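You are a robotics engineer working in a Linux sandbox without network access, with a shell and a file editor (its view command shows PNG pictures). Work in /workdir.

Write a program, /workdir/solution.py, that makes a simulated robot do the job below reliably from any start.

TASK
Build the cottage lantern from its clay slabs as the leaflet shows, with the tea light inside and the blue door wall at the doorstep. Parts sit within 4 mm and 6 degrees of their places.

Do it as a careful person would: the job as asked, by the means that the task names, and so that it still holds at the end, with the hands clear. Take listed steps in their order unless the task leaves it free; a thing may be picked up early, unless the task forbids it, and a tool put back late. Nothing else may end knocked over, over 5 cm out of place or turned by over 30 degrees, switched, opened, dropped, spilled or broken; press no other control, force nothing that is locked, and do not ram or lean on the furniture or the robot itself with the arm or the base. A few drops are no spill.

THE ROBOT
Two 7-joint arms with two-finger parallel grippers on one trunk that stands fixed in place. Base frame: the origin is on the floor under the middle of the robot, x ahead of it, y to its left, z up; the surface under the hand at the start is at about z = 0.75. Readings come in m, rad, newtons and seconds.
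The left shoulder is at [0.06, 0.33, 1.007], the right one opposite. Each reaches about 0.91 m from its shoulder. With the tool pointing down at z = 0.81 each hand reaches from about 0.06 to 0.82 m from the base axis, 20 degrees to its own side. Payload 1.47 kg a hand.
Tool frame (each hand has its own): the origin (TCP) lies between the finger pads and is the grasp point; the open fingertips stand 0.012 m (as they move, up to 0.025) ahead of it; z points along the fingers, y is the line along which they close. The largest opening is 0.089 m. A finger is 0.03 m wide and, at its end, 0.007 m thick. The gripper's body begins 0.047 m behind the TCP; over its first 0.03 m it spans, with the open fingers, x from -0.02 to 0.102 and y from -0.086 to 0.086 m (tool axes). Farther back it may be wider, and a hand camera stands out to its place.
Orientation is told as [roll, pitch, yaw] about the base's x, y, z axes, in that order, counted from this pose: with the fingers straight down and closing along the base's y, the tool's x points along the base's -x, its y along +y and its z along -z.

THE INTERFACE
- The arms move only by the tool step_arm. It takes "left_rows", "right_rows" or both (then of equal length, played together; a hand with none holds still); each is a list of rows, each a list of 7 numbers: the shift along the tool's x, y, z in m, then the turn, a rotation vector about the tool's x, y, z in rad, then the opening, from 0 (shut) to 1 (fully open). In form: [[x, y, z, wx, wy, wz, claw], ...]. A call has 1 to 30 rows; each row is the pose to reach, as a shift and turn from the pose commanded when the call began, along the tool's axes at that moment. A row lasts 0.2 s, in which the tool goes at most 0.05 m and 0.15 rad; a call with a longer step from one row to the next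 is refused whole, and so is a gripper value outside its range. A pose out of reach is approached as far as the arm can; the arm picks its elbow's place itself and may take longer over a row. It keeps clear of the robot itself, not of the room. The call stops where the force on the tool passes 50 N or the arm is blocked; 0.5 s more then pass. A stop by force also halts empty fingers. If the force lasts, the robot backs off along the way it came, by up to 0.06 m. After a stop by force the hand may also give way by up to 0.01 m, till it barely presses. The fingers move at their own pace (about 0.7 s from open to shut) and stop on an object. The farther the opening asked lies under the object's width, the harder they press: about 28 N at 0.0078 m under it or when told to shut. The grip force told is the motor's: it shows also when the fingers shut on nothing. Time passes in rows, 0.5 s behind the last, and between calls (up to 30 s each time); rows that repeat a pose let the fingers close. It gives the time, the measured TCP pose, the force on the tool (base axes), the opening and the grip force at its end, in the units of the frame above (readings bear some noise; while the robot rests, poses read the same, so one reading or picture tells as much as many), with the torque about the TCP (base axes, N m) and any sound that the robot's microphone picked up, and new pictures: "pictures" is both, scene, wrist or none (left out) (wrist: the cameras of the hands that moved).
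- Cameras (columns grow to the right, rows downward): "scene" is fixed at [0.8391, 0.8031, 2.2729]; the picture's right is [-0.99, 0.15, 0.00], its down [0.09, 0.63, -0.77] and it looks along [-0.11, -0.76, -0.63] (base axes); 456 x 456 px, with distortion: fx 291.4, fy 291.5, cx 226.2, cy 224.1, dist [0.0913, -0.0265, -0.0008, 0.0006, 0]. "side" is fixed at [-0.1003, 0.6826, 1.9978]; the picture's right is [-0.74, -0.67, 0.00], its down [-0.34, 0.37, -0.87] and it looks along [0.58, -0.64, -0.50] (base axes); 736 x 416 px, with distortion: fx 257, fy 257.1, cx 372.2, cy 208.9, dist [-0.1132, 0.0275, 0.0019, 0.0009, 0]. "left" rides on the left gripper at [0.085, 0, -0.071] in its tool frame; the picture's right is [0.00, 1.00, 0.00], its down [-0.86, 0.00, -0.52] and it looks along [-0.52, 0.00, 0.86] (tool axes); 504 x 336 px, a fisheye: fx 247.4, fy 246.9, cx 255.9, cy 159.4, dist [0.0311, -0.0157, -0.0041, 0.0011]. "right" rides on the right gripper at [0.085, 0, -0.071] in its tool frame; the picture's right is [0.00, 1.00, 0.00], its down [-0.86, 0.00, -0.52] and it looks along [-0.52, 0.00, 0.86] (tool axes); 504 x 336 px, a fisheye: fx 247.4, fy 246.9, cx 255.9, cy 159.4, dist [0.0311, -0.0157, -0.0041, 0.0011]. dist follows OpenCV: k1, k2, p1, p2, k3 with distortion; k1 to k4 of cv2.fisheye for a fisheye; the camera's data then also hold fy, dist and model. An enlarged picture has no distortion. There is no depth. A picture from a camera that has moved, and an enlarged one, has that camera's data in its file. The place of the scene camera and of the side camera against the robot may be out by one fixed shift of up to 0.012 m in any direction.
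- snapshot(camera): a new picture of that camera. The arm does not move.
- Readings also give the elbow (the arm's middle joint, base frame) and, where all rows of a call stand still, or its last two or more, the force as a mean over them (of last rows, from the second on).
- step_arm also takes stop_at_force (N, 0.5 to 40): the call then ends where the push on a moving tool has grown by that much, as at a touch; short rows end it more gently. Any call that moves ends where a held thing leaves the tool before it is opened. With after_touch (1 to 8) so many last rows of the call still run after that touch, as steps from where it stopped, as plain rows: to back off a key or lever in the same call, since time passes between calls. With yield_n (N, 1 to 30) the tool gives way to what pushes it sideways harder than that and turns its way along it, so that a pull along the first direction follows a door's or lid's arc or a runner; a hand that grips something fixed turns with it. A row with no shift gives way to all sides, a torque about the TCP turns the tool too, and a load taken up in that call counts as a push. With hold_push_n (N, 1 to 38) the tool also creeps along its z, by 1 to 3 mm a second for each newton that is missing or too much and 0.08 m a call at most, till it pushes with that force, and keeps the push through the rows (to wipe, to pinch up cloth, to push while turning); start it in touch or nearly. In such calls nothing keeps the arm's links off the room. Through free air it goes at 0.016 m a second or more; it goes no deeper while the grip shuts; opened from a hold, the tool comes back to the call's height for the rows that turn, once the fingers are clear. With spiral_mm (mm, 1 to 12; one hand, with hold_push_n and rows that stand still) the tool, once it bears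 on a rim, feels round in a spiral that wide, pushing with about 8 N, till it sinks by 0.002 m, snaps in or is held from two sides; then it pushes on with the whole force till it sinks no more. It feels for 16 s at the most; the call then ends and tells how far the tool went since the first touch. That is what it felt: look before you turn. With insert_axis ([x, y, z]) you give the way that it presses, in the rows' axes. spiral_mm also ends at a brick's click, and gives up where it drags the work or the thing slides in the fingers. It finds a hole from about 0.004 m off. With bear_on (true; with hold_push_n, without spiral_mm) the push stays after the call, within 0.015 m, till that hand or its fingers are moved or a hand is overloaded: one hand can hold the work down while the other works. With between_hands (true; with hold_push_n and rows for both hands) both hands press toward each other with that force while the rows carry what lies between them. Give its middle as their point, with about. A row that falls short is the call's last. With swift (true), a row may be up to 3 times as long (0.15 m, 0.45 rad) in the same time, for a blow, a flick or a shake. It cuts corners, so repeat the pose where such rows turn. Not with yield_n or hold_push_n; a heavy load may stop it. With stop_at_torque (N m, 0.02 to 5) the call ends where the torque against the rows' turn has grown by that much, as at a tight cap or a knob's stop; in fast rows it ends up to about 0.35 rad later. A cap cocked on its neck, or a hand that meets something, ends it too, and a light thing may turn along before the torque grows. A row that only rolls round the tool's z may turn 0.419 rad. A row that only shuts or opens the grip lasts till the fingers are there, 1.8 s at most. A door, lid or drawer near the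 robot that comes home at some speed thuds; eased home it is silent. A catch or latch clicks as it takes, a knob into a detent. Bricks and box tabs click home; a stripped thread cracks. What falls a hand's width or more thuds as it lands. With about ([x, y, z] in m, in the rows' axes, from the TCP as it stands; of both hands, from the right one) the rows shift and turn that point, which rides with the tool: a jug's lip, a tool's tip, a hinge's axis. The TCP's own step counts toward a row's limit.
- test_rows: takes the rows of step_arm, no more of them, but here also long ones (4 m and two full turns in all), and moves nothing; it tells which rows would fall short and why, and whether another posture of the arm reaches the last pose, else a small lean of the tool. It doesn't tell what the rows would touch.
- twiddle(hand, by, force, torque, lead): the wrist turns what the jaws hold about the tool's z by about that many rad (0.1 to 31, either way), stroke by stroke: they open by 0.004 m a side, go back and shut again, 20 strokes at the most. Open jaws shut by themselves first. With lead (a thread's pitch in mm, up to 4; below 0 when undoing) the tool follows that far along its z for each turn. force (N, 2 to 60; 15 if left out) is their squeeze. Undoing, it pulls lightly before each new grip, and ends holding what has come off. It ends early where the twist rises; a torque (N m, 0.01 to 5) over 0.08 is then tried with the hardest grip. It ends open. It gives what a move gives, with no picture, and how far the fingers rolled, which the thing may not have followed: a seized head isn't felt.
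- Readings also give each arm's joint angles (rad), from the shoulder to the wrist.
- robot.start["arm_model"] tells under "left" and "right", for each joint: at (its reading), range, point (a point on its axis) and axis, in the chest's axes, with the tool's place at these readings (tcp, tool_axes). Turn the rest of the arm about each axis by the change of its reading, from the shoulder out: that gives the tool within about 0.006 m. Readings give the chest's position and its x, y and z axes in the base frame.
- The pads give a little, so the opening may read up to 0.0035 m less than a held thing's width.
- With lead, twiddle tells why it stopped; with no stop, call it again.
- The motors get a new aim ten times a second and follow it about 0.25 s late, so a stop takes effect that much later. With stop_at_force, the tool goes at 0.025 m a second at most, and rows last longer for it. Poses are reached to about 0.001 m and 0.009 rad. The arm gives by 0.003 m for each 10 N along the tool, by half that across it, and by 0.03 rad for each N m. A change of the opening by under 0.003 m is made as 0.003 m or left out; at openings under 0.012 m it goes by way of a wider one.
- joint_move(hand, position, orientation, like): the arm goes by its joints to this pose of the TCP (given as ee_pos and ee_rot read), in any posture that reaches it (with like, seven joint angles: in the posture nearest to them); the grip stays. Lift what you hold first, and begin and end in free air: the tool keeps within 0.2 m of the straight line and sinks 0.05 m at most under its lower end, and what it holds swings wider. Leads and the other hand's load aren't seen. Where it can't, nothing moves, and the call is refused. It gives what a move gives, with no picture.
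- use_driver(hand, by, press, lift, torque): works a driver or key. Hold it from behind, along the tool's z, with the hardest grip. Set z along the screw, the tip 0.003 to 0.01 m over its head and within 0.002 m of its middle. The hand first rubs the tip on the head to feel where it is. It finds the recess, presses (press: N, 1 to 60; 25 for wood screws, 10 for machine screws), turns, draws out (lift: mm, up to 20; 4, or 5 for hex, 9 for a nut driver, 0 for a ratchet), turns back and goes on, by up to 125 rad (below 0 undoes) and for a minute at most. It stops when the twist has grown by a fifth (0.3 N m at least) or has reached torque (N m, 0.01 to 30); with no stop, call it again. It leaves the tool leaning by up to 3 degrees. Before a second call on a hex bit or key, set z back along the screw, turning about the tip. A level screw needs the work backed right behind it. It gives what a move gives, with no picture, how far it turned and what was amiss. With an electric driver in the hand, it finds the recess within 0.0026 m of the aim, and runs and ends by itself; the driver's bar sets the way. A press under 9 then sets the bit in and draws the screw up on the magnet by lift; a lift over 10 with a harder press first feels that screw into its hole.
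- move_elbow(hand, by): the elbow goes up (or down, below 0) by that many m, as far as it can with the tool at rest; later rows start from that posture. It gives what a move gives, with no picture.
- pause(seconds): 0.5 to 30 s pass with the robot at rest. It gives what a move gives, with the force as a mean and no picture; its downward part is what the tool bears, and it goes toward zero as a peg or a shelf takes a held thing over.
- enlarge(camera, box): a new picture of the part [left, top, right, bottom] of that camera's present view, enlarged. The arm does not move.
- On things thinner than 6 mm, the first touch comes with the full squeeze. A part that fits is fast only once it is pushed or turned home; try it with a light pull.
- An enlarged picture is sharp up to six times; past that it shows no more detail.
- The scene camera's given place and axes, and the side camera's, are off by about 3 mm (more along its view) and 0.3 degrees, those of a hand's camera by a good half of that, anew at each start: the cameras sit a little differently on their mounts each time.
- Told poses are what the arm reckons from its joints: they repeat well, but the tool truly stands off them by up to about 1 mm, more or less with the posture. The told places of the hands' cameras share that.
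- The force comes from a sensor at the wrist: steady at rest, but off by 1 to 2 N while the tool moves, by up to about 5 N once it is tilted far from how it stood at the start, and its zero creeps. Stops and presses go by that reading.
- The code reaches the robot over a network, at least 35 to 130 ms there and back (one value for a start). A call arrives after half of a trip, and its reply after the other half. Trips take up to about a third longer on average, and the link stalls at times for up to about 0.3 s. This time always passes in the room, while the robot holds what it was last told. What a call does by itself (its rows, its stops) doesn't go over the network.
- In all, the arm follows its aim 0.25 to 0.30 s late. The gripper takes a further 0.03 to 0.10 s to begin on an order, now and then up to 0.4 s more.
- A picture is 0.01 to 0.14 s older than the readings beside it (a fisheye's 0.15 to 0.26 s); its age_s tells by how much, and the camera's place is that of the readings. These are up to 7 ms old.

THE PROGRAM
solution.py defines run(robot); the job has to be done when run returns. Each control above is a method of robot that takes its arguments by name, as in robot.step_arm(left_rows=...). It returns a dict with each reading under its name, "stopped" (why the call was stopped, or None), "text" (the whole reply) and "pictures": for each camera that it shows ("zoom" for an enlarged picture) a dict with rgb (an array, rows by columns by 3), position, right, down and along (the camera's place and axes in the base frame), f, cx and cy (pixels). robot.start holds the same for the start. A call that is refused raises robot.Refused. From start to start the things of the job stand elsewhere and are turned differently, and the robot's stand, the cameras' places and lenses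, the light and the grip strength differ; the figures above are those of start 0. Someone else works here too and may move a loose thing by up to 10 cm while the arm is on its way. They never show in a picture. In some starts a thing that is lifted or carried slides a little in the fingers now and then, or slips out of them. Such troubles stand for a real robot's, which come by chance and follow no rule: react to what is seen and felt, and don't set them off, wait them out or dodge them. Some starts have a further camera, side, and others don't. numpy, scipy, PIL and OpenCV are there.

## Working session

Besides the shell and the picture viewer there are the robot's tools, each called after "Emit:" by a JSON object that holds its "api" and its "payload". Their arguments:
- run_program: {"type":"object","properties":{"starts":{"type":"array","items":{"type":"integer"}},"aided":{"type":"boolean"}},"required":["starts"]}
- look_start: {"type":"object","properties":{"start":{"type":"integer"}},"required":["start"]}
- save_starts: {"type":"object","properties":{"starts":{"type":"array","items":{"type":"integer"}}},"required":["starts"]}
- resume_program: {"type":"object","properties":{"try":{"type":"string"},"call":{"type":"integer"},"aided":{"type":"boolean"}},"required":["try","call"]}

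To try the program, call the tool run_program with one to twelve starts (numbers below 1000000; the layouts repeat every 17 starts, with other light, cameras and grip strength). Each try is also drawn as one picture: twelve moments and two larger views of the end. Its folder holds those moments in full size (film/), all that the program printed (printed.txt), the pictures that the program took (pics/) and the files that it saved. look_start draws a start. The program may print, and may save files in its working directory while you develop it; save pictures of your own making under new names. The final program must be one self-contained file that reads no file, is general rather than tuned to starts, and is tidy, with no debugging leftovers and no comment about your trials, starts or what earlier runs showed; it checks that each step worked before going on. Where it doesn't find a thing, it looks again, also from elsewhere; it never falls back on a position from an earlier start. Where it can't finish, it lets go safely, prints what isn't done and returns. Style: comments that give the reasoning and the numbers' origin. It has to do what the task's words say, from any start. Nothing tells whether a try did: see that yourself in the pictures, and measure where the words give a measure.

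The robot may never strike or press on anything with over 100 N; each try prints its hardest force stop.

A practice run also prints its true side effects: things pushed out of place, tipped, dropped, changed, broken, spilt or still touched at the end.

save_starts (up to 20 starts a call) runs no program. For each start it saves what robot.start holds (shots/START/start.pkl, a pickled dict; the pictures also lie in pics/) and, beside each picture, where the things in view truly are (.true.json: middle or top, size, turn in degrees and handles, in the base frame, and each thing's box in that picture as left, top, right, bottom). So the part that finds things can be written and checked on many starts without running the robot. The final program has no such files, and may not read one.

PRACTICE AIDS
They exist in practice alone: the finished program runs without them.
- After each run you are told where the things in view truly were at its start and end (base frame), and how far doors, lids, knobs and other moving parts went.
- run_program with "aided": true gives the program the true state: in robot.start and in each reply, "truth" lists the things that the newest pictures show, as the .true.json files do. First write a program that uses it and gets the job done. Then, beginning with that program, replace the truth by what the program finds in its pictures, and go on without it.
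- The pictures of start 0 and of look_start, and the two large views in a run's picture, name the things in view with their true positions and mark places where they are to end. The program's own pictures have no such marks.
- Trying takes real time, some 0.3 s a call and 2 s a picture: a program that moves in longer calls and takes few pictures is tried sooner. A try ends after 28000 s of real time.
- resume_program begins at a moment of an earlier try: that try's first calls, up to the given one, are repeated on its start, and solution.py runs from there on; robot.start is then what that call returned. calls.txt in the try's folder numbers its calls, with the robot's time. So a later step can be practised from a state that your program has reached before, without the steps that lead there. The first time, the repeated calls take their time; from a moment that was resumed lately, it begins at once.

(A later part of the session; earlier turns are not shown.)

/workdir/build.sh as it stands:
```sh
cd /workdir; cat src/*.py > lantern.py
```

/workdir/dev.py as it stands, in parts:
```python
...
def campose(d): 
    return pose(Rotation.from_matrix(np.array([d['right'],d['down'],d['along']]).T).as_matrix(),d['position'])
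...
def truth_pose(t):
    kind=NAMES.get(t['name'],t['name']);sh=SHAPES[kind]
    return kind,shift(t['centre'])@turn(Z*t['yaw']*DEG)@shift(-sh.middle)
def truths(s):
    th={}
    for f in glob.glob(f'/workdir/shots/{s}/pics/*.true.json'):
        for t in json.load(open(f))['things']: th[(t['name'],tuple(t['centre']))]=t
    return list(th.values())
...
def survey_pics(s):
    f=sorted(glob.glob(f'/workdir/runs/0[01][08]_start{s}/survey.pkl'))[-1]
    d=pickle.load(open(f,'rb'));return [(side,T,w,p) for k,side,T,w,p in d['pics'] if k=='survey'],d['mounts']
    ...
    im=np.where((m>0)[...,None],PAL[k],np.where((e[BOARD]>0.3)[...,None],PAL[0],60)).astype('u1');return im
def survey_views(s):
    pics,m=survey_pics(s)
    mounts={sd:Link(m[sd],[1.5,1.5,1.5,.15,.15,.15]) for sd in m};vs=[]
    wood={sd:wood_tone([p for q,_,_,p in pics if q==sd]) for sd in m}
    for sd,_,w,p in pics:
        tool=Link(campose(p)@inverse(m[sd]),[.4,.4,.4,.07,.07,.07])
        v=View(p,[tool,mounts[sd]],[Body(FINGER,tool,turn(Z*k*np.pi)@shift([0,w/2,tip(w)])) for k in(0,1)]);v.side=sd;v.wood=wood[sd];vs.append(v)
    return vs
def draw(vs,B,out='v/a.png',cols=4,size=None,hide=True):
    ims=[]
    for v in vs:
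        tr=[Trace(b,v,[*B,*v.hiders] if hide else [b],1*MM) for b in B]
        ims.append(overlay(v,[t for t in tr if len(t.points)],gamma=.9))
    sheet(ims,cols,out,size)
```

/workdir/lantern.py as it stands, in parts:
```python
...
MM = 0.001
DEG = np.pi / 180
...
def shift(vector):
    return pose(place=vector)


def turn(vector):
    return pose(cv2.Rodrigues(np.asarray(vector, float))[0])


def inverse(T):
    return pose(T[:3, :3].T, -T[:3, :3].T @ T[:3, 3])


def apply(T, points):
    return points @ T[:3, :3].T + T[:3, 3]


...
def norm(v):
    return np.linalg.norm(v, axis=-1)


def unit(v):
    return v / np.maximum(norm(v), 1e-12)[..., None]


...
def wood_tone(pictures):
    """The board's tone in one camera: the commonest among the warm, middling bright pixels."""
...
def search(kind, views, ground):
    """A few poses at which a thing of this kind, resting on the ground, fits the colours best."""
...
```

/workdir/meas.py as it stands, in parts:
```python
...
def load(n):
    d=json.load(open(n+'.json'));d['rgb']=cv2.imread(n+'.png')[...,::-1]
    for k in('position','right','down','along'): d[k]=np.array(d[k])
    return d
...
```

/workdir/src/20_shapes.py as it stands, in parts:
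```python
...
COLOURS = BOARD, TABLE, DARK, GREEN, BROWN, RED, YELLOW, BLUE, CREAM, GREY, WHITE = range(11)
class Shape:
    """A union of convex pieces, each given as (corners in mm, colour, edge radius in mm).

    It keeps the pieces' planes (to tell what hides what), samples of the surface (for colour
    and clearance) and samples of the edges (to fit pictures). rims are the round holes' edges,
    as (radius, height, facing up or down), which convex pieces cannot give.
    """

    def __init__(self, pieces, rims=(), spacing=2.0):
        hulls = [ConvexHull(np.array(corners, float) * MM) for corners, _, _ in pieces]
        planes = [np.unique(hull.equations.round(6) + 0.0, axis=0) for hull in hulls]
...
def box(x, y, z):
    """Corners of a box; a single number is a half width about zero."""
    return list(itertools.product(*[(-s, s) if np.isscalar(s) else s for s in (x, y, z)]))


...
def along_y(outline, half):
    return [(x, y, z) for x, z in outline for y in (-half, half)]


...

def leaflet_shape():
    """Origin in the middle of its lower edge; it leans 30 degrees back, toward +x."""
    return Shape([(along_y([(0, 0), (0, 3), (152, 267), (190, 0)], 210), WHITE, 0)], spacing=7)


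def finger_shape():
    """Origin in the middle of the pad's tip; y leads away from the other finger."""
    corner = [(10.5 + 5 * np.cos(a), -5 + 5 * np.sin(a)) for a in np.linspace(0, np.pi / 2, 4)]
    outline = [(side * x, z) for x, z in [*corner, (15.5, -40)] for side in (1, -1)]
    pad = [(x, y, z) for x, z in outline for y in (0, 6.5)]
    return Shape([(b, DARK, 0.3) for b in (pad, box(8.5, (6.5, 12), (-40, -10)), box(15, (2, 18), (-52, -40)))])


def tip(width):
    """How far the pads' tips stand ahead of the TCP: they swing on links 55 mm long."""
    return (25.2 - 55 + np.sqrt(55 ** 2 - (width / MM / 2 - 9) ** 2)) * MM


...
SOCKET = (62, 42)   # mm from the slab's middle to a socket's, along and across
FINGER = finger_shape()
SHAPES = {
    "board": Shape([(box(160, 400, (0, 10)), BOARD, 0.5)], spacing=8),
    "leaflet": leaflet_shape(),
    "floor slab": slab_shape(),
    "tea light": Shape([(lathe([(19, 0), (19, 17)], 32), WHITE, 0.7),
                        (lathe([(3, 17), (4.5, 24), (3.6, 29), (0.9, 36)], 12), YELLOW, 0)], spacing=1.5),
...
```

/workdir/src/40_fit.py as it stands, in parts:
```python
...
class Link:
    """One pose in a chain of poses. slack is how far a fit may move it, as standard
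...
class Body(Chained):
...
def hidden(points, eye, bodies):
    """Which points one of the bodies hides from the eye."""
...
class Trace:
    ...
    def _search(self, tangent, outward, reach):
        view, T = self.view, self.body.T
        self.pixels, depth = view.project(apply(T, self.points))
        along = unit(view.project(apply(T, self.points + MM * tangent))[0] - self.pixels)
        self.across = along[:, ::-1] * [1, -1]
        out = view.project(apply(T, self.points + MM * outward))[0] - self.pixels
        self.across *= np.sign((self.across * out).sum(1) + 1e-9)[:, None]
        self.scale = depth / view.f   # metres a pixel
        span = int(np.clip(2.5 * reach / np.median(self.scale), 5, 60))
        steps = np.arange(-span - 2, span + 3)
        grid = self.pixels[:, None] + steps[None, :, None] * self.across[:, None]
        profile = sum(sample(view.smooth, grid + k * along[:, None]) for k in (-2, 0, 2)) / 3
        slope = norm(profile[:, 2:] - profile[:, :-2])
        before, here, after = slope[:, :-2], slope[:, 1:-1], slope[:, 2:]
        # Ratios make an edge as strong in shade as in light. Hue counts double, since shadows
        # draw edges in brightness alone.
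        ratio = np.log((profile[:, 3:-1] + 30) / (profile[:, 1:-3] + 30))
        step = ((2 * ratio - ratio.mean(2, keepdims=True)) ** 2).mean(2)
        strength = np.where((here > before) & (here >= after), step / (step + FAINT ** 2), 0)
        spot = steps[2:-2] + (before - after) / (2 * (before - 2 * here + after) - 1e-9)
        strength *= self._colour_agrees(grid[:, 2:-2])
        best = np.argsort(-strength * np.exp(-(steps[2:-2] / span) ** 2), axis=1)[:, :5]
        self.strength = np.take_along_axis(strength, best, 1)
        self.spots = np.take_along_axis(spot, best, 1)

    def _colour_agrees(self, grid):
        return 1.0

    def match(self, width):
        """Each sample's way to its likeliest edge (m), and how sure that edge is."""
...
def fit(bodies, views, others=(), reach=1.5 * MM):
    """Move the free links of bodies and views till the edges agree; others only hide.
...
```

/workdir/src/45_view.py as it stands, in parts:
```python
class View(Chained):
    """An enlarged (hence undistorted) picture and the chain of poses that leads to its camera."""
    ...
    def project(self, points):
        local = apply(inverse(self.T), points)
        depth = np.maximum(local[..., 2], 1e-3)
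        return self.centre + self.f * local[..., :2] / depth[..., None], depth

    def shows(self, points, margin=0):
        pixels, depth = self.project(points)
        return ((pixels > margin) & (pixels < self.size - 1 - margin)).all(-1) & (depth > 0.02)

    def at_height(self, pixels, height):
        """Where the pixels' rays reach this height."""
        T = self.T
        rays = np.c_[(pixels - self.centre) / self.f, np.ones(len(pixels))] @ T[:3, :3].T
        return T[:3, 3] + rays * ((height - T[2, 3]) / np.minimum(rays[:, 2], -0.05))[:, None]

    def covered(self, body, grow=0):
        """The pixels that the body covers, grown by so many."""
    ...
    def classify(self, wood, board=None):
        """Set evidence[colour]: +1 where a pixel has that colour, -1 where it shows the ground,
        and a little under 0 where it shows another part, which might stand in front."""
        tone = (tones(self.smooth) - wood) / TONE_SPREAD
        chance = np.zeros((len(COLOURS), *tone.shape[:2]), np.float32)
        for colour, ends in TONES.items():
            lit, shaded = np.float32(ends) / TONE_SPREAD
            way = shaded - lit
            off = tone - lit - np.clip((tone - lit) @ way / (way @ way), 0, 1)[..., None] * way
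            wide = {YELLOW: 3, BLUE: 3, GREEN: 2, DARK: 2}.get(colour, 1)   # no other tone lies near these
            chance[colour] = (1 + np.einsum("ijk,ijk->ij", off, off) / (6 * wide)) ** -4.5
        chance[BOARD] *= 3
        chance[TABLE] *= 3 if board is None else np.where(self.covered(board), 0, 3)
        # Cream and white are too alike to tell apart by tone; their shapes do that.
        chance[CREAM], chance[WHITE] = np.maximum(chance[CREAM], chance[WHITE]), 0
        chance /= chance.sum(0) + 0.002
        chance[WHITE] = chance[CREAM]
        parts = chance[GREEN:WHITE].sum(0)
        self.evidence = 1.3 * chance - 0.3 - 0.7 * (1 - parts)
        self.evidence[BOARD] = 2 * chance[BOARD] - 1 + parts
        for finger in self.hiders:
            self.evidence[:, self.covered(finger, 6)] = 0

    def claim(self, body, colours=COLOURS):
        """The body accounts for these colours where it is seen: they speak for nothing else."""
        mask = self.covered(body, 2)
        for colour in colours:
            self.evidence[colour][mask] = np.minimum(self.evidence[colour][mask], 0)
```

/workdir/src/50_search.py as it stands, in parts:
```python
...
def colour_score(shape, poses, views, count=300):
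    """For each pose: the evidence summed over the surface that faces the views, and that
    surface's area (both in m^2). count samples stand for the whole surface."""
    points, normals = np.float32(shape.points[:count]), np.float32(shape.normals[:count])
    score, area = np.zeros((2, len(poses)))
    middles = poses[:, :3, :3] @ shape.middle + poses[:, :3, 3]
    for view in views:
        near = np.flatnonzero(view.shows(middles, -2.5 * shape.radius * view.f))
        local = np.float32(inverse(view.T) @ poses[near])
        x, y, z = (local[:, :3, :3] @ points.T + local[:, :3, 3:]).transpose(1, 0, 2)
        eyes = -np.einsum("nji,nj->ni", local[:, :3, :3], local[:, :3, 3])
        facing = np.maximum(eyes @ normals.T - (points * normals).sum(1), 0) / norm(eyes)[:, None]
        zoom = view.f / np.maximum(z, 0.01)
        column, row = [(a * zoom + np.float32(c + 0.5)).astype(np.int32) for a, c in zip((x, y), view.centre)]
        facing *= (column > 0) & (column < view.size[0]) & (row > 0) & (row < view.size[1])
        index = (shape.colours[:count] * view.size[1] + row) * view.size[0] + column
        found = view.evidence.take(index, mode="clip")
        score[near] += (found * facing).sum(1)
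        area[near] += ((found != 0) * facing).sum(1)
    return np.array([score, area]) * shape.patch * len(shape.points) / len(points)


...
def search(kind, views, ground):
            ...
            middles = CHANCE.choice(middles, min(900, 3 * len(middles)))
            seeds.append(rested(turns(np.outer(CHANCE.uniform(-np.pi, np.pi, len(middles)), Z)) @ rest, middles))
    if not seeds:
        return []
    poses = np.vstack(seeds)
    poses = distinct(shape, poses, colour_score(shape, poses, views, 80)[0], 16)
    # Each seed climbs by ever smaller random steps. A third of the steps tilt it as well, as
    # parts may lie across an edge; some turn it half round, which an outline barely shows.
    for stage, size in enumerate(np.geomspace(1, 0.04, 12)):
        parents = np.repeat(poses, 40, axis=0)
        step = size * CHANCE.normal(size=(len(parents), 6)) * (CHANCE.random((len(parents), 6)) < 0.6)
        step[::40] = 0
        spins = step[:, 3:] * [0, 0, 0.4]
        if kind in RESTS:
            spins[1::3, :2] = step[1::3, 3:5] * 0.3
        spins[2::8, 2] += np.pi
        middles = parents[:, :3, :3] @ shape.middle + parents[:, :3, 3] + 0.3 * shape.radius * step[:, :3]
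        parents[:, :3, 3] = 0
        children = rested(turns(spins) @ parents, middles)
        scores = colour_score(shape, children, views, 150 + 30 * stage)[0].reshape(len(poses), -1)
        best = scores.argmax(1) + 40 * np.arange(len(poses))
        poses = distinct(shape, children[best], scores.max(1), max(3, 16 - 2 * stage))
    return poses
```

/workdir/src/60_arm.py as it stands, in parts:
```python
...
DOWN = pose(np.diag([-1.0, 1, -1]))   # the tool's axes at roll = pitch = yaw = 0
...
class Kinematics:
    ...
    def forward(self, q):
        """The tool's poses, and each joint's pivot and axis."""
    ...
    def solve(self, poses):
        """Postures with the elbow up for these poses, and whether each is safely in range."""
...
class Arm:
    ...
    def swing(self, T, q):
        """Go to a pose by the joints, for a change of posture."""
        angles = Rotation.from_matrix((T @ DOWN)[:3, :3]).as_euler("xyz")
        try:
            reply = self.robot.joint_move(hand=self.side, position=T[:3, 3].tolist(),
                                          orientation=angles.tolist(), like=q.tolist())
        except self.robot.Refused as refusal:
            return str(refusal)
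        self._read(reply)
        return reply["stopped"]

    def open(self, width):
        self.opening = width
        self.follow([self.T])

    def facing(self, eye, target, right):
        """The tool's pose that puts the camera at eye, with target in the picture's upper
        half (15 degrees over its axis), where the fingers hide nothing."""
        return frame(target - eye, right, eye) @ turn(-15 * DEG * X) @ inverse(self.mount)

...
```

View /workdir/v/a.png

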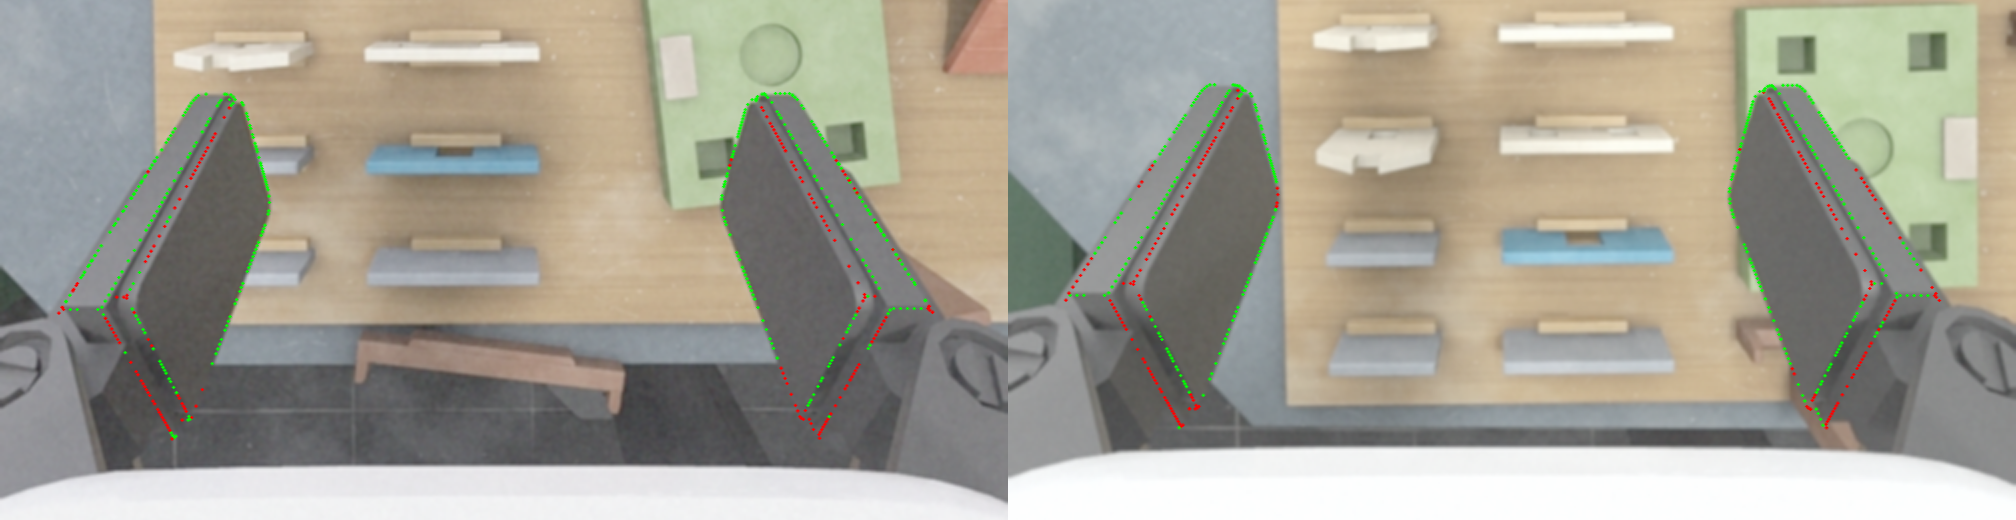

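```bash
cd /workdir && python - <<'E'
s=open('/workdir/src/20_shapes.py').read()
a=s.index('def leaflet_shape');b=s.index('def tip(')
s=s[:a]+'''def leaflet_shape():
    """Origin in the middle of its lower edge; it leans 30 degrees back, toward +x, on a foot."""
    sheet = along_y([(0, 0), (0, 3), (152, 267), (154, 265)], 210)
    return Shape([(sheet, WHITE, 0), (box((3, 170), 210, (0, 3)), WHITE, -1)], spacing=7)


def finger_shape():
    """Origin in the middle of the pad's tip; y leads away from the other finger."""
    def plate(half, y, z):
        arc = [(half - 5 + 5 * np.cos(a), 5 * np.sin(a) - 5) for a in np.linspace(0, np.pi / 2, 4)]
        return [(side * x, at, height) for x, drop in arc for side in (1, -1) for at in y
                for height in (z[0], z[1] + drop)]
    return Shape([(plate(15.4, (0, 1.8), (-39, -0.7)), DARK, 0.5), (plate(16, (1.8, 7), (-41, 0)), DARK, 0.3),
                  (box(8.5, (7, 12), (-41, -10)), DARK, -1), (box(15, (2, 18), (-52, -41)), DARK, -1)], spacing=1.5)


'''+s[b:]
s=s.replace('''colour, edge radius in mm).
''','''colour, edge radius in mm);
    a radius of -1 marks a rough piece, whose edges are not to be looked for.
''')
open('/workdir/src/20_shapes.py','w').write(s)
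s=open('/workdir/src/50_search.py').read()
s=s.replace('''    for stage, size in enumerate(np.geomspace(1, 0.04, 12)):''','''    for stage, size in enumerate(np.exp(np.arange(np.log(0.3 * shape.radius), np.log(0.6 * MM), -0.22))):''')
s=s.replace("spins = step[:, 3:] * [0, 0, 0.4]","spins = step[:, 3:] * Z / shape.radius").replace("step[1::3, 3:5] * 0.3","step[1::3, 3:5] / shape.radius").replace("0.3 * shape.radius * step[:, :3]","step[:, :3]")
s=s.replace("max(3, 16 - 2 * stage))","max(5, 16 - 2 * stage))")
open('/workdir/src/50_search.py','w').write(s)
s=open('/workdir/src/45_view.py').read()
s=s.replace('''        self.evidence[BOARD] = 2 * chance[BOARD] - 1 + parts
''','''        self.evidence[BOARD] = 2 * chance[BOARD] - 1 + parts - chance[GREY]
        self.evidence[GREY] += 0.9 * chance[TABLE]   # grey clay may pass for the table
''')
open('/workdir/src/45_view.py','w').write(s)
s=open('/workdir/src/60_arm.py').read()
s=s.replace('''        angles = Rotation.from_matrix((T @ DOWN)[:3, :3]).as_euler("xyz")
''','''        R = (T @ DOWN)[:3, :3]
        yaw = np.arctan2(R[1, 0], R[0, 0])
        R = turn(-yaw * Z)[:3, :3] @ R
        angles = np.array([np.arctan2(-R[1, 2], R[1, 1]), np.arctan2(-R[2, 0], R[0, 0]), yaw])
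''')
open('/workdir/src/60_arm.py','w').write(s)
E
sh build.sh; cat > t12.py <<'E'
from dev import *
np.set_printoptions(precision=2,suppress=True,linewidth=150)
st=pickle.load(open('shots/0/start.pkl','rb'))
class R: start=st
for side,ys in(('right',(-.45,-.2,-.33,-.08)),('left',(.05,.3,.17,.4))):
    a=Arm(R,side)
    for y,(x,z,tx) in zip(ys,[(.38,1.13,.58)]*2+[(.64,1.17,.52)]*2):
        T=a.facing(np.array([x,y,z]),np.array([tx,y,.76]),-Y);q,ok=a.joints.solve([T]);print(side,y,T[:3,3],q[0],ok,a.joints.forward(q)[1][0,[3,5]].ravel())
print(a.joints.range.T)
E
python t12.py
```

```text
right -0.45 [ 0.37 -0.45  1.02] [-0.53 -1.06  0.    2.95  0.62  0.65 -0.91] [ True] [-0.14 -0.21  1.2   0.16 -0.39  1.16]
right -0.2 [ 0.37 -0.2   1.02] [ 0.56 -1.03  0.    2.93 -0.66  0.66  0.97] [ True] [-0.13 -0.45  1.2   0.17 -0.26  1.17]
right -0.33 [ 0.56 -0.33  1.1 ] [-0.    0.07  0.    1.58 -0.    1.5  -0.  ] [ True] [ 0.13 -0.33  1.3   0.48 -0.33  1.35]
right -0.08 [ 0.56 -0.08  1.1 ] [0.47 0.3  0.   1.28 0.   1.57 0.47] [ True] [ 0.18 -0.27  1.27  0.49 -0.11  1.35]
left 0.05 [0.37 0.05 1.02] [ 0.98 -0.5   0.    2.56 -0.92  0.82  1.55] [ True] [0.01 0.41 1.29 0.2  0.13 1.2 ]
left 0.3 [0.37 0.3  1.02] [ 0.14 -1.29  0.    3.01 -0.17  0.6   0.24] [False] [-0.2   0.37  1.14  0.14  0.32  1.16]
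left 0.17 [0.56 0.17 1.1 ] [0.31 0.16 0.   1.46 0.   1.52 0.31] [ True] [0.15 0.3  1.29 0.48 0.19 1.35]
left 0.4 [0.56 0.4  1.1 ] [-0.14  0.09  0.    1.55 -0.    1.5  -0.14] [ True] [0.14 0.34 1.29 0.48 0.39 1.35]
[[-3.05 -2.02 -3.05 -0.05 -3.05 -1.66 -3.05]
 [ 3.05  2.06  3.05  3.16  3.05  3.11  3.05]]
```

```bash
cd /workdir && python - <<'E'
s=open('/workdir/src/20_shapes.py').read()
s=s.replace('''    return Shape([(plate(15.4, (0, 1.8), (-39, -0.7)), DARK, 0.5), (plate(16, (1.8, 7), (-41, 0)), DARK, 0.3),
                  (box(8.5, (7, 12), (-41, -10)), DARK, -1), (box(15, (2, 18), (-52, -41)), DARK, -1)], spacing=1.5)
''','''    links = [box(8.5, (7, 12), (-41, -10)), box(15, (2, 18), (-52, -41)), box(15, (0, 30), (-70, -52))]
    return Shape([(plate(15.4, (0, 1.8), (-39, -0.7)), DARK, 0.5), (plate(16, (1.8, 7), (-41, 0)), DARK, 0.3),
                  *[(link, DARK, -1) for link in links]], spacing=1.5)
''')
s=s.replace('''FINGER = finger_shape()
''','''FINGER = finger_shape()
PALM = Shape([(box((-25, 35), 53, (-85, -46)), WHITE, 0)], spacing=20)
''')
open('/workdir/src/20_shapes.py','w').write(s)
s=open('/workdir/src/40_fit.py').read()
s=s.replace('''        strength *= self._colour_agrees(grid[:, 2:-2])
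''','''        # Of several edges, prefer one that has the body's own colour on its inner side.
        if view.evidence is not None:
            own = 1.5 + view.evidence_at(grid[:, :-4], self.body.shape.edge_colours[self.index, None])
            strength *= own / own.max(1, keepdims=True)
''')
s=s.replace('''    def _colour_agrees(self, grid):
        return 1.0

''','')
open('/workdir/src/40_fit.py','w').write(s)
s=open('/workdir/src/45_view.py').read()
s=s.replace('''    def at_height(self''','''    def evidence_at(self, pixels, colours):
        pixels = np.clip(pixels.round(), 0, self.size - 1).astype(int)
        return self.evidence[colours, pixels[..., 1], pixels[..., 0]]

    def at_height(self''')
s=s.replace('''        for finger in self.hiders:
            self.evidence[:, self.covered(finger, 6)] = 0
''','''        for hider in self.hiders:
            self.evidence[:, self.covered(hider, 3)] = 0
''')
s+='''

def hand_bodies(tool, width):
    """The fingers and the palm, as they hide things from the hand's camera."""
    pad = shift([0, width / 2, tip(width)])
    return [Body(FINGER, tool, pad), Body(FINGER, tool, turn(np.pi * Z) @ pad), Body(PALM, tool)]


def agreement(body, views, others):
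    """How well the colours bear the body out (-1 to 1), and how many views' worth of it is seen."""
    shape, T = body.shape, body.T
    points, normals = apply(T, shape.points[:400]), shape.normals[:400] @ T[:3, :3].T
    score = seen = 0
    for view in views:
        eye = view.T[:3, 3]
        facing = (normals * unit(eye - points)).sum(1)
        k = np.flatnonzero((facing > 0.1) & view.shows(points, 2))
        k = k[~hidden(points[k] + 0.3 * MM * normals[k], eye, [body, *others, *view.hiders])]
        score += view.evidence_at(view.project(points[k])[0], shape.colours[k]) @ facing[k]
        seen += facing[k].sum()
    return score / (seen + 1e-9), seen / (len(points) / 4)   # a view shows a quarter of the surface
'''
open('/workdir/src/45_view.py','w').write(s)
s=open('/workdir/dev.py').read()
a=s.index('def survey_views');b=s.index('def draw')
s=s[:a]+'''def survey_views(s):
    d=pickle.load(open(sorted(glob.glob(f'/workdir/runs/0[01][08]_start{s}/survey.pkl'))[-1],'rb'))
    pics,m=survey_pics(s);mounts={};vs=[]
    for sd in m:
        k,_,T,w,p=[x for x in d['pics'] if x[0]=='fingers' and x[1]==sd][0] if s else [x for x in d['pics'] if x[0]=='survey' and x[1]==sd][2]
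        best=[]
        for dz in(-3,0,3):
            l=Link(m[sd],[2,2,2,.03,.03,.03]);l.T=shift(Z*dz*MM)@l.T
            B=hand_bodies(np.eye(4),w);fit(B[:2],[View(p,[l])],B[2:],reach=2*MM);best.append((B[0].support+B[1].support,l.T))
        mounts[sd]=Link(max(best,key=lambda b:b[0])[1],[.4,.4,.4,.15,.15,.15])
    wood={sd:wood_tone([p for q,_,_,p in pics if q==sd]) for sd in m}
    for sd,_,w,p in pics:
        tool=Link(campose(p)@inverse(m[sd]),[.4,.4,.4,.07,.07,.07])
        v=View(p,[tool,mounts[sd]],hand_bodies(tool,w));v.side=sd;v.wood=wood[sd];vs.append(v)
    return vs
'''+s[b:]
open('/workdir/dev.py','w').write(s)
E
sh build.sh; cat > t10.py <<'E'
from dev import *
import time,sys
np.set_printoptions(precision=2,suppress=True,linewidth=150)
KINDS=["leaflet","floor slab","chimney roof","crested roof","crested roof","ridge beam"]+["corner post"]*4+["door wall"]+["window wall"]*2+["gable wall"]*2+["long grey wall"]+["short grey wall"]*2+["tea light","chimney pot"]
for s in map(int,sys.argv[1:]):
    vs=survey_views(s);t0=time.time()
    sl=[(l,l.slack) for v in vs for l in v.chain]
    for l,_ in sl: l.slack=None
    for v in vs: v.classify(v.wood)
    P=search('board',vs,lambda p:0.75+0*p[...,0])
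    board=Body(SHAPES['board'],Link(P[0],[10,10,1,.1,.1,2]));fit([board],vs,reach=8*MM)
    print(s,'board',board.T[:3,3],board.support,round(time.time()-t0,1))
    for v in vs: v.classify(v.wood,board)
    def ground(p):
        l=np.abs(apply(inverse(board.T),p));return .75+.01*((l[...,0]<.16)&(l[...,1]<.4))
    known=[];tr=[truth_pose(t)+(t,) for t in truths(s)]
    for kind in KINDS:
        t0=time.time();sh=SHAPES[kind]
        P=search(kind,vs,ground);res=[]
        for T in P:
            b=Body(sh,Link(T,[5,5,2,3,3,5]));fit([b],vs,known,reach=3*MM)
            ra,se=agreement(b,vs,known);res.append((max(ra,0)*b.support*se/(se+.5),ra,se,b))
        res.sort(key=lambda r:-r[0]);b=res[0][3];known.append(b)
        for v in vs: v.claim(b,COLOURS if kind=='leaflet' else set(sh.colours))
        c=apply(b.T,sh.middle);d=[norm(c-t['centre']) for k,T,t in tr if k==kind]
        if len(sys.argv)<4 or res[0][0]<.35 or (d and min(d)>.003): print(f"  {kind:16s}",(c*1000).round(),f"err {min(d)*1000 if d else -1:5.1f} tilt {np.arccos(b.T[2,2])/DEG:4.0f}",' | '.join(f"{r[1]:.2f} {r[3].support:.2f} {r[2]:.1f}" for r in res[:3]),round(time.time()-t0,1))
    draw([vs[k] for k in (0,2,4,6,3,7)],known+[board],cols=3)
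E
python t10.py 1 16
```

```text
1 board [0.54 0.1  0.75] 0.40343923374805185 1.1
  leaflet          [842.  89. 884.] err  -1.0 tilt    1 0.63 0.14 1.6 0.2
  floor slab       [569.  72. 773.] err   2.2 tilt    0 0.95 0.77 6.3 0.2
  chimney roof     [ 662. -290.  798.] err  -1.0 tilt    5 0.80 0.49 5.6 | 0.79 0.48 4.9 | 0.82 0.44 5.2 0.8
  crested roof     [ 622. -170.  797.] err  90.0 tilt    1 0.92 0.53 5.4 | 0.93 0.45 5.4 | 0.78 0.19 3.5 0.7
  crested roof     [621. -80. 796.] err   1.8 tilt    0 0.93 0.45 5.4 | 0.70 0.20 3.9 | 0.63 0.11 3.0 0.6
  ridge beam       [350. 253. 757.] err   2.6 tilt   91 0.75 0.58 2.7 | 0.69 0.42 2.4 | 0.38 0.14 3.4 0.8
  corner post      [ 462. -285.  806.] err   0.5 tilt    0 0.85 0.54 3.0 | 0.76 0.60 2.6 | 0.80 0.45 2.3 0.7
  corner post      [428.  -6. 803.] err   3.5 tilt    0 0.76 0.60 2.6 | 0.80 0.45 2.3 | 0.66 0.36 2.7 0.5
  corner post      [ 540. -302.  805.] err   2.4 tilt    3 0.75 0.49 2.4 | 0.63 0.29 3.1 0.4
  corner post      [ 471. -221.  806.] err   1.0 tilt    2 0.66 0.36 2.8 0.3
  door wall        [501. 275. 778.] err   2.0 tilt    2 0.87 0.81 2.2 | 0.24 0.15 1.2 | 0.28 0.09 1.5 0.3
  window wall      [572. 274. 778.] err   2.4 tilt    3 0.87 0.53 1.4 | 0.87 0.34 3.6 | 0.78 0.32 3.7 0.6
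  window wall      [711. 109. 775.] err 180.7 tilt   10 0.89 0.50 1.7 | 0.85 0.37 3.8 | 0.78 0.32 3.7 0.6
  gable wall       [724. -96. 792.] err 508.2 tilt   24 0.88 0.23 3.2 | 0.75 0.14 3.6 | 0.52 0.16 2.9 0.5
  gable wall       [641. 258. 796.] err 146.6 tilt    9 0.63 0.48 1.2 | 0.56 0.16 2.5 | 0.66 0.13 2.1 0.5
  long grey wall   [432. 274. 779.] err   2.1 tilt    2 0.73 0.77 2.8 | 0.78 0.38 1.9 | 0.58 0.39 2.9 0.5
  short grey wall  [649. 477. 783.] err 165.1 tilt   14 0.86 0.33 1.7 | 0.69 0.37 2.3 | 0.55 0.32 2.9 0.4
  short grey wall  [551. 496. 768.] err 104.4 tilt   96 0.51 0.31 3.0 | 0.68 0.19 3.0 | 0.64 0.04 3.0 0.4
  tea light        [ 389. -177.  778.] err   2.1 tilt    2 0.67 0.47 4.4 | 0.95 0.35 1.4 | 0.89 0.15 3.0 0.6
  chimney pot      [ 348. -275.  762.] err  -1.0 tilt   96 0.48 0.52 3.2 | 0.41 0.33 2.9 0.2
16 board [0.48 0.04 0.75] 0.49220587999898857 0.9
  leaflet          [797. -17. 881.] err  -1.0 tilt    3 0.53 0.12 1.8 0.2
  floor slab       [506.  19. 774.] err   1.9 tilt    0 0.94 0.60 6.5 0.2
  chimney roof     [ 610. -409.  796.] err  -1.0 tilt    5 0.80 0.71 4.6 | 0.75 0.46 6.5 | 0.67 0.38 3.3 0.7
  crested roof     [ 560. -275.  797.] err 197.0 tilt    0 0.86 0.51 6.8 | 0.84 0.44 3.3 | 0.75 0.20 4.8 0.6
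  crested roof     [ 364. -297.  796.] err   1.2 tilt    1 0.84 0.45 3.3 | 0.67 0.17 2.2 | 0.39 0.14 2.3 0.6
  ridge beam       [380.   2. 777.] err   2.7 tilt    5 0.83 0.54 3.1 | 0.65 0.36 3.7 | 0.06 0.15 2.3 0.7
  corner post      [340.  42. 807.] err   2.3 tilt    0 0.88 0.64 2.4 | 0.71 0.66 2.4 | 0.77 0.64 1.8 0.4
  corner post      [ 508. -455.  760.] err   1.8 tilt   90 0.71 0.66 2.4 | 0.77 0.64 1.8 | 0.77 0.46 3.0 0.4
  corner post      [ 582. -101.  809.] err   3.4 tilt    0 0.77 0.64 1.8 | 0.68 0.33 3.2 0.3
  corner post      [ 432. -254.  807.] err   1.5 tilt    0 0.77 0.45 3.0 0.2
  door wall        [442. 198. 778.] err   2.0 tilt    1 0.71 0.76 2.8 | 0.18 0.29 2.3 | 0.22 0.20 1.9 0.4
  window wall      [512. 199. 778.] err   2.6 tilt    0 0.86 0.71 2.0 | 0.82 0.23 6.1 | 0.72 0.25 3.5 0.7
  window wall      [683. -22. 772.] err 245.8 tilt   36 0.80 0.22 6.3 | 0.58 0.28 5.8 | 0.66 0.20 6.0 0.6
  gable wall       [ 685. -201.  787.] err 542.5 tilt   36 0.75 0.28 5.8 | 0.62 0.20 6.2 0.3
  gable wall       [511. 328. 796.] err   2.5 tilt    1 0.91 0.55 1.6 | 0.77 0.61 0.7 | 0.66 0.32 1.7 0.6
  long grey wall   [372. 197. 779.] err   1.8 tilt    3 0.65 0.62 2.2 | 0.84 0.41 2.7 | 0.78 0.39 3.1 0.4
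  short grey wall  [441. 327. 780.] err   2.9 tilt    2 0.69 0.64 2.3 | 0.76 0.32 3.0 | 0.77 0.28 3.0 0.3
  short grey wall  [601. 413. 778.] err 182.5 tilt   22 0.89 0.33 2.5 | 0.76 0.30 3.0 | 0.63 0.29 2.0 0.3
  tea light        [ 682. -204.  762.] err 391.7 tilt  155 0.92 0.28 2.5 | 0.83 0.13 4.0 | 0.73 0.13 4.6 0.6
  chimney pot      [ 400. -392.  770.] err  -1.0 tilt    3 0.53 0.53 3.2 | 0.45 0.38 3.9 0.2
```

```bash
cd /workdir && python - <<'E'
s=open('/workdir/src/50_search.py').read()
s=s.replace("(points * normals).sum(1), 0) / norm(eyes)[:, None]","(points * normals).sum(1), 0) / np.sqrt(x * x + y * y + z * z)")
open('/workdir/src/50_search.py','w').write(s)
E
sh build.sh; python t10.py 0 1 2 3 6 8 11 16
```

```text
0 board [ 0.58 -0.08  0.75] 0.7619258960540625 1.0
  leaflet          [901. -62. 882.] err  -1.0 tilt    2 0.59 0.11 1.6 0.2
  floor slab       [623. -75. 771.] err   3.4 tilt    0 0.96 0.68 6.3 0.2
  crested roof     [ 655. -326.  795.] err  90.2 tilt    1 0.91 0.51 5.4 | 0.72 0.09 3.1 0.3
  ridge beam       [444. -32. 770.] err   8.1 tilt    7 0.80 0.53 3.8 | 0.52 0.32 5.2 | 0.26 0.24 2.2 0.6
  corner post      [ 534. -463.  799.] err   7.8 tilt   14 0.71 0.47 1.7 | 0.74 0.33 1.6 | 0.62 0.29 0.8 0.4
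  corner post      [ 723. -552.  761.] err   5.4 tilt   91 0.77 0.32 1.4 | 0.63 0.26 1.9 | 0.54 0.25 1.9 0.4
  door wall        [539. 122. 783.] err   5.2 tilt    1 0.70 0.58 2.4 | 0.25 0.11 3.2 | 0.27 0.07 1.8 0.3
  window wall      [608. 121. 781.] err   3.3 tilt    2 0.79 0.53 1.9 | 0.72 0.44 2.6 | 0.62 0.30 3.6 0.5
  window wall      [678. 120. 780.] err   2.7 tilt    2 0.71 0.43 2.6 | 0.66 0.32 2.4 | 0.71 0.25 2.4 0.5
  gable wall       [609. 250. 798.] err   3.1 tilt    1 0.78 0.62 1.6 | 0.75 0.59 2.0 | 0.76 0.32 3.9 0.5
  gable wall       [679. 250. 797.] err   3.4 tilt    1 0.76 0.59 2.0 | 0.77 0.32 3.9 | 0.66 0.28 4.1 0.4
  long grey wall   [470. 119. 783.] err   5.1 tilt    3 0.61 0.52 2.8 | 0.67 0.41 1.6 | 0.65 0.37 1.6 0.4
  short grey wall  [470. 251. 781.] err   3.8 tilt    2 0.64 0.56 2.5 | 0.53 0.67 2.1 | 0.67 0.32 1.6 0.4
  short grey wall  [540. 250. 780.] err   3.2 tilt    1 0.53 0.66 2.1 | 0.67 0.33 1.5 | 0.66 0.33 1.6 0.4
  tea light        [ 482. -153.  777.] err   1.4 tilt    3 0.73 0.53 4.3 | 0.72 0.40 3.8 | 0.94 0.14 3.3 0.7
  chimney pot      [ 537. -385.  771.] err  -1.0 tilt    2 0.48 0.42 3.2 | 0.15 0.28 3.9 0.3
1 board [0.54 0.08 0.75] 0.5231459967356588 1.2
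  leaflet          [843.  90. 885.] err  -1.0 tilt    3 0.63 0.14 1.6 0.2
  chimney roof     [ 622. -170.  802.] err  -1.0 tilt    1 0.79 0.48 4.9 | 0.78 0.47 5.7 | 0.82 0.44 5.2 1.2
  crested roof     [ 662. -289.  792.] err 213.7 tilt    6 0.66 0.42 6.0 | 0.53 0.10 4.9 | 0.24 0.16 3.6 0.6
  ridge beam       [360. 251. 758.] err  13.2 tilt   69 0.66 0.41 2.5 | 0.52 0.32 2.7 | 0.36 0.17 3.2 0.9
  corner post      [428.  -6. 803.] err   3.6 tilt    0 0.76 0.60 2.6 | 0.75 0.49 2.4 | 0.66 0.36 2.8 0.6
  corner post      [ 540. -302.  805.] err   2.4 tilt    3 0.75 0.49 2.4 | 0.66 0.36 2.8 0.4
  corner post      [ 471. -221.  806.] err   0.9 tilt    2 0.66 0.46 3.0 0.3
  window wall      [572. 274. 778.] err   2.5 tilt    3 0.87 0.53 1.4 | 0.77 0.40 2.0 | 0.81 0.33 4.2 0.7
  gable wall       [733. -97. 791.] err 510.6 tilt   47 0.89 0.30 3.2 | 0.76 0.25 3.0 | 0.79 0.14 3.6 0.6
  gable wall       [725.  56. 787.] err 359.3 tilt   18 0.76 0.25 3.0 | 0.54 0.07 4.1 0.4
  short grey wall  [ 823. -537.  772.] err 995.7 tilt  113 0.68 0.23 3.0 | 0.68 0.15 3.0 | 0.59 0.15 3.1 0.4
  short grey wall  [ 881. -517.  768.] err 998.2 tilt  123 0.61 0.11 3.0 | 0.61 0.07 3.0 | 0.57 0.06 3.0 0.4
  tea light        [ 387. -177.  760.] err  17.6 tilt  167 0.75 0.46 4.4 | 0.86 0.33 0.9 | 0.87 0.23 1.8 0.8
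  chimney pot      [ 348. -275.  762.] err  -1.0 tilt   90 0.52 0.49 3.2 | 0.49 0.52 3.2 | 0.40 0.33 3.1 0.3
2 board [ 0.59 -0.07  0.75] 0.650113885457891 1.1
  leaflet          [905. -57. 877.] err  -1.0 tilt    3 0.60 0.10 1.6 0.2
  crested roof     [ 753. -456.  791.] err 241.2 tilt    3 0.66 0.53 2.8 | 0.70 0.18 1.9 | 0.48 0.16 2.0 0.5
  ridge beam       [ 398. -164.  759.] err   2.9 tilt   93 0.74 0.49 5.9 | 0.77 0.42 4.8 | 0.47 0.25 4.8 1.1
  corner post      [ 600. -501.  794.] err   2.4 tilt    0 0.73 0.44 1.9 | 0.77 0.40 2.2 0.4
  corner post      [ 415. -311.  799.] err   2.8 tilt    1 0.72 0.42 2.3 0.3
  window wall      [691. 122. 779.] err   3.0 tilt    2 0.81 0.46 2.9 | 0.80 0.20 3.7 | 0.64 0.19 4.2 0.5
  gable wall       [ 778. -248.  786.] err 510.5 tilt   34 0.81 0.26 3.9 | 0.76 0.15 3.9 | 0.62 0.18 3.1 0.5
  long grey wall   [481. 121. 782.] err   5.7 tilt    2 0.64 0.57 2.4 | 0.63 0.45 1.6 | 0.63 0.43 1.6 0.5
  short grey wall  [480. 253. 777.] err   2.9 tilt    5 0.72 0.58 2.3 | 0.53 0.62 2.0 | 0.63 0.40 1.6 0.4
  short grey wall  [550. 253. 777.] err   3.2 tilt    2 0.53 0.62 2.0 | 0.63 0.40 1.6 | 0.63 0.32 1.6 0.4
3 board [ 0.64 -0.1   0.75] 0.7135250807574707 1.0
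  leaflet          [920. -67. 889.] err  -1.0 tilt    1 0.58 0.75 1.5 0.2
  crested roof     [ 803. -395.  790.] err 158.5 tilt    4 0.89 0.62 2.2 | 0.65 0.22 1.6 | 0.52 0.10 1.9 0.3
  corner post      [ 636. -341.  805.] err   2.1 tilt    0 0.76 0.53 2.0 | 0.79 0.44 1.9 0.3
  corner post      [ 562. -349.  806.] err   2.0 tilt    0 0.79 0.44 1.9 | 0.32 0.26 2.4 0.3
  door wall        [596.  94. 781.] err   2.1 tilt    2 0.71 0.58 2.4 | 0.30 0.06 3.2 | 0.33 0.06 3.2 0.4
  window wall      [667.  93. 780.] err   1.5 tilt    2 0.84 0.50 2.4 | 0.73 0.53 1.8 | 0.46 0.25 2.6 0.6
  window wall      [735.  94. 783.] err   4.7 tilt    2 0.73 0.53 1.8 | 0.50 0.24 2.7 | 0.35 0.20 2.0 0.6
  gable wall       [736. 224. 798.] err   3.2 tilt    2 0.74 0.59 1.7 | 0.15 0.32 1.8 | 0.08 0.30 1.7 0.6
  long grey wall   [527.  95. 782.] err   2.7 tilt    1 0.51 0.56 2.3 | 0.69 0.12 1.6 | 0.68 0.08 1.6 0.5
  short grey wall  [527. 223. 780.] err   1.0 tilt    1 0.45 0.63 2.2 | 0.71 0.14 1.6 | 0.68 0.13 1.6 0.4
  short grey wall  [ 797. -697.  767.] err 942.6 tilt  115 0.71 0.35 1.6 | 0.71 0.18 1.6 | 0.67 0.09 1.6 0.4
  tea light        [ 457. -198.  758.] err  15.9 tilt  144 0.59 0.57 5.1 | 0.42 0.23 3.4 | 0.31 0.43 0.7 0.7
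6 board [ 0.59 -0.03  0.75] 0.7172640713706199 1.0
  leaflet          [925.  -4. 879.] err  -1.0 tilt    3 0.52 0.11 1.5 0.2
  floor slab       [634. -26. 772.] err   4.4 tilt    1 0.93 0.67 6.5 0.2
  crested roof     [ 670. -212.  795.] err   4.4 tilt    1 0.64 0.46 6.0 | 0.55 0.53 4.4 | 0.64 0.27 2.5 0.6
  crested roof     [ 515. -389.  796.] err 231.2 tilt    1 0.55 0.53 4.4 | 0.62 0.23 2.9 | 0.49 0.19 1.6 0.5
  ridge beam       [527.   6. 775.] err   5.3 tilt    3 0.81 0.61 4.3 | 0.43 0.35 6.4 | 0.29 0.18 4.2 0.9
  corner post      [ 414. -281.  795.] err   3.2 tilt    1 0.79 0.64 2.5 | 0.83 0.57 2.5 | 0.79 0.54 2.7 0.6
  corner post      [ 411. -110.  795.] err   3.1 tilt    1 0.79 0.54 2.7 | 0.80 0.43 2.5 | 0.77 0.44 3.0 0.5
  corner post      [ 630. -502.  762.] err   5.2 tilt   92 0.83 0.53 2.5 | 0.78 0.51 3.1 | 0.67 0.21 1.4 0.5
  corner post      [ 557. -253.  806.] err   3.4 tilt    0 0.78 0.51 3.1 | 0.29 0.08 2.2 0.3
  door wall        [547. 167. 780.] err   3.6 tilt    4 0.68 0.53 2.3 | 0.24 0.22 1.0 | 0.10 0.09 2.4 0.3
  window wall      [616. 169. 779.] err   4.4 tilt    1 0.77 0.57 1.8 | 0.73 0.49 2.7 | 0.73 0.22 4.1 0.6
  window wall      [687. 170. 779.] err   5.1 tilt    1 0.73 0.49 2.7 | 0.77 0.22 3.9 | 0.74 0.19 3.4 0.6
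  gable wall       [ 806. -194.  783.] err 504.3 tilt   31 0.74 0.26 3.9 | 0.68 0.19 4.0 | 0.65 0.19 3.6 0.5
  gable wall       [686. 300. 796.] err   5.4 tilt    2 0.78 0.63 1.7 | 0.80 0.56 1.0 | 0.64 0.19 3.6 0.5
  long grey wall   [476. 167. 779.] err   2.9 tilt    1 0.64 0.60 2.3 | 0.63 0.42 2.1 | 0.62 0.19 1.9 0.5
  short grey wall  [475. 298. 779.] err   3.7 tilt    1 0.73 0.65 2.3 | 0.58 0.60 1.8 | 0.66 0.36 2.0 0.5
  short grey wall  [546. 297. 780.] err   3.3 tilt    3 0.48 0.58 1.9 | 0.66 0.36 2.0 | 0.69 0.34 1.6 0.5
  tea light        [ 489. -167.  777.] err   3.7 tilt    1 0.61 0.51 4.5 | 0.88 0.22 2.4 | 0.86 0.15 3.3 0.7
  chimney pot      [ 768. -264.  760.] err  -1.0 tilt    2 0.10 0.39 2.8 | 0.04 0.26 3.0 0.2
8 board [ 0.64 -0.02  0.75] 0.6467359984702172 1.0
  leaflet          [948. -33. 878.] err  -1.0 tilt    1 0.51 0.14 1.5 0.2
  crested roof     [ 786. -427.  790.] err 255.5 tilt    4 0.55 0.46 2.3 | 0.37 0.15 1.7 | 0.44 0.11 1.5 0.3
  ridge beam       [497.  90. 777.] err   2.5 tilt    1 0.83 0.46 3.6 | 0.43 0.34 5.4 | 0.45 0.18 2.6 0.9
  corner post      [ 532. -487.  765.] err   3.3 tilt   88 0.71 0.54 2.5 | 0.73 0.53 1.7 | 0.75 0.47 1.9 0.6
  corner post      [ 597. -180.  806.] err   2.6 tilt    1 0.73 0.54 1.7 0.3
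  door wall        [598. 174. 779.] err   2.5 tilt    2 0.70 0.56 2.2 | 0.29 0.22 2.3 | 0.28 0.17 2.6 0.3
  window wall      [668. 173. 779.] err   2.5 tilt    1 0.79 0.48 2.6 | 0.68 0.57 1.7 | 0.55 0.31 3.6 0.6
  window wall      [738. 173. 781.] err   3.2 tilt    2 0.69 0.56 1.7 | 0.74 0.54 0.9 | 0.47 0.33 4.2 0.7
  gable wall       [668. 303. 796.] err   2.8 tilt    1 0.83 0.55 1.5 | 0.65 0.58 1.6 | 0.46 0.26 4.3 0.6
  gable wall       [738. 303. 796.] err   3.1 tilt    1 0.65 0.58 1.6 | 0.51 0.21 3.6 | 0.42 0.19 2.2 0.7
  long grey wall   [ 904. -590.  755.] err 851.5 tilt   91 0.61 0.39 2.1 | 0.63 0.15 1.8 | 0.61 0.14 1.9 0.5
  short grey wall  [ 792. -631.  774.] err 955.5 tilt   45 0.67 0.39 1.6 | 0.42 0.52 2.2 | 0.69 0.34 1.5 0.5
  short grey wall  [528. 304. 777.] err   2.8 tilt    3 0.52 0.53 1.8 | 0.54 0.25 1.7 | 0.66 0.04 1.6 0.5
  tea light        [ 483. -314.  779.] err   1.9 tilt    2 0.58 0.56 5.1 | 0.76 0.18 3.3 | 0.67 0.14 3.3 0.8
  chimney pot      [ 459. -179.  762.] err  -1.0 tilt    1 0.37 0.40 3.8 | 0.15 0.25 4.7 0.3
11 board [ 0.54 -0.05  0.75] 0.7062810980745603 1.0
  leaflet          [866. -61. 883.] err  -1.0 tilt    2 0.62 0.10 1.7 0.2
  crested roof     [ 394. -421.  788.] err 302.6 tilt    4 0.76 0.46 3.5 | 0.31 0.12 2.6 | 0.21 0.14 3.0 0.4
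  corner post      [ 495. -399.  805.] err   2.3 tilt    0 0.82 0.45 1.5 | 0.78 0.34 2.5 | 0.79 0.34 2.4 0.3
  corner post      [ 661. -531.  787.] err  25.1 tilt   57 0.75 0.40 2.5 | 0.79 0.34 2.4 0.3
  window wall      [736. -16. 772.] err 189.3 tilt    4 0.75 0.29 2.6 | 0.82 0.23 3.7 | 0.82 0.20 3.1 0.5
  window wall      [566. 141. 782.] err   4.9 tilt    4 0.84 0.49 1.8 | 0.77 0.46 1.9 | 0.52 0.21 2.5 0.6
  gable wall       [566. 273. 802.] err   9.1 tilt    4 0.76 0.40 1.5 | 0.82 0.29 3.8 | 0.71 0.20 4.1 0.4
  gable wall       [ 771. -242.  785.] err 533.2 tilt   33 0.81 0.27 3.9 | 0.70 0.25 4.0 | 0.35 0.10 3.1 0.4
  long grey wall   [425. 140. 780.] err   3.3 tilt    2 0.68 0.59 3.5 | 0.70 0.39 1.6 | 0.70 0.37 1.6 0.4
  short grey wall  [426. 271. 782.] err   5.2 tilt    3 0.61 0.59 2.9 | 0.65 0.55 2.3 | 0.68 0.42 1.6 0.4
  short grey wall  [494. 271. 779.] err   3.5 tilt    2 0.64 0.57 2.3 | 0.70 0.32 1.6 | 0.69 0.32 1.6 0.4
16 board [0.48 0.04 0.75] 0.49148756051823184 1.0
  leaflet          [769. -40. 885.] err  -1.0 tilt    1 0.57 0.12 2.0 0.2
  crested roof     [ 560. -275.  797.] err 197.0 tilt    0 0.86 0.51 6.8 | 0.84 0.45 3.3 | 0.74 0.20 4.8 0.6
  crested roof     [ 364. -297.  796.] err   1.2 tilt    1 0.84 0.45 3.3 0.3
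  corner post      [ 581. -101.  810.] err   3.9 tilt    0 0.74 0.51 1.7 | 0.68 0.33 3.2 0.3
  corner post      [ 432. -254.  807.] err   1.8 tilt    0 0.77 0.53 2.9 0.3
  window wall      [582. 199. 780.] err   3.2 tilt    2 0.80 0.53 1.7 | 0.64 0.40 1.9 | 0.63 0.38 2.1 0.7
  gable wall       [669. -43. 794.] err 384.7 tilt    6 0.49 0.33 1.9 | 0.59 0.23 4.7 | 0.43 0.15 6.0 0.5
  long grey wall   [372. 197. 779.] err   1.8 tilt    3 0.65 0.62 2.2 | 0.81 0.40 2.9 | 0.82 0.39 2.9 0.4
  short grey wall  [370. 326. 779.] err   2.3 tilt    4 0.61 0.66 1.7 | 0.88 0.33 2.5 | 0.82 0.33 2.9 0.4
  tea light        [ 680. -207.  765.] err 390.2 tilt  159 0.80 0.16 5.4 | 0.26 0.28 1.7 0.5
  chimney pot      [ 398. -394.  766.] err  -1.0 tilt   29 0.44 0.38 3.5 | 0.41 0.35 3.7 0.2
```

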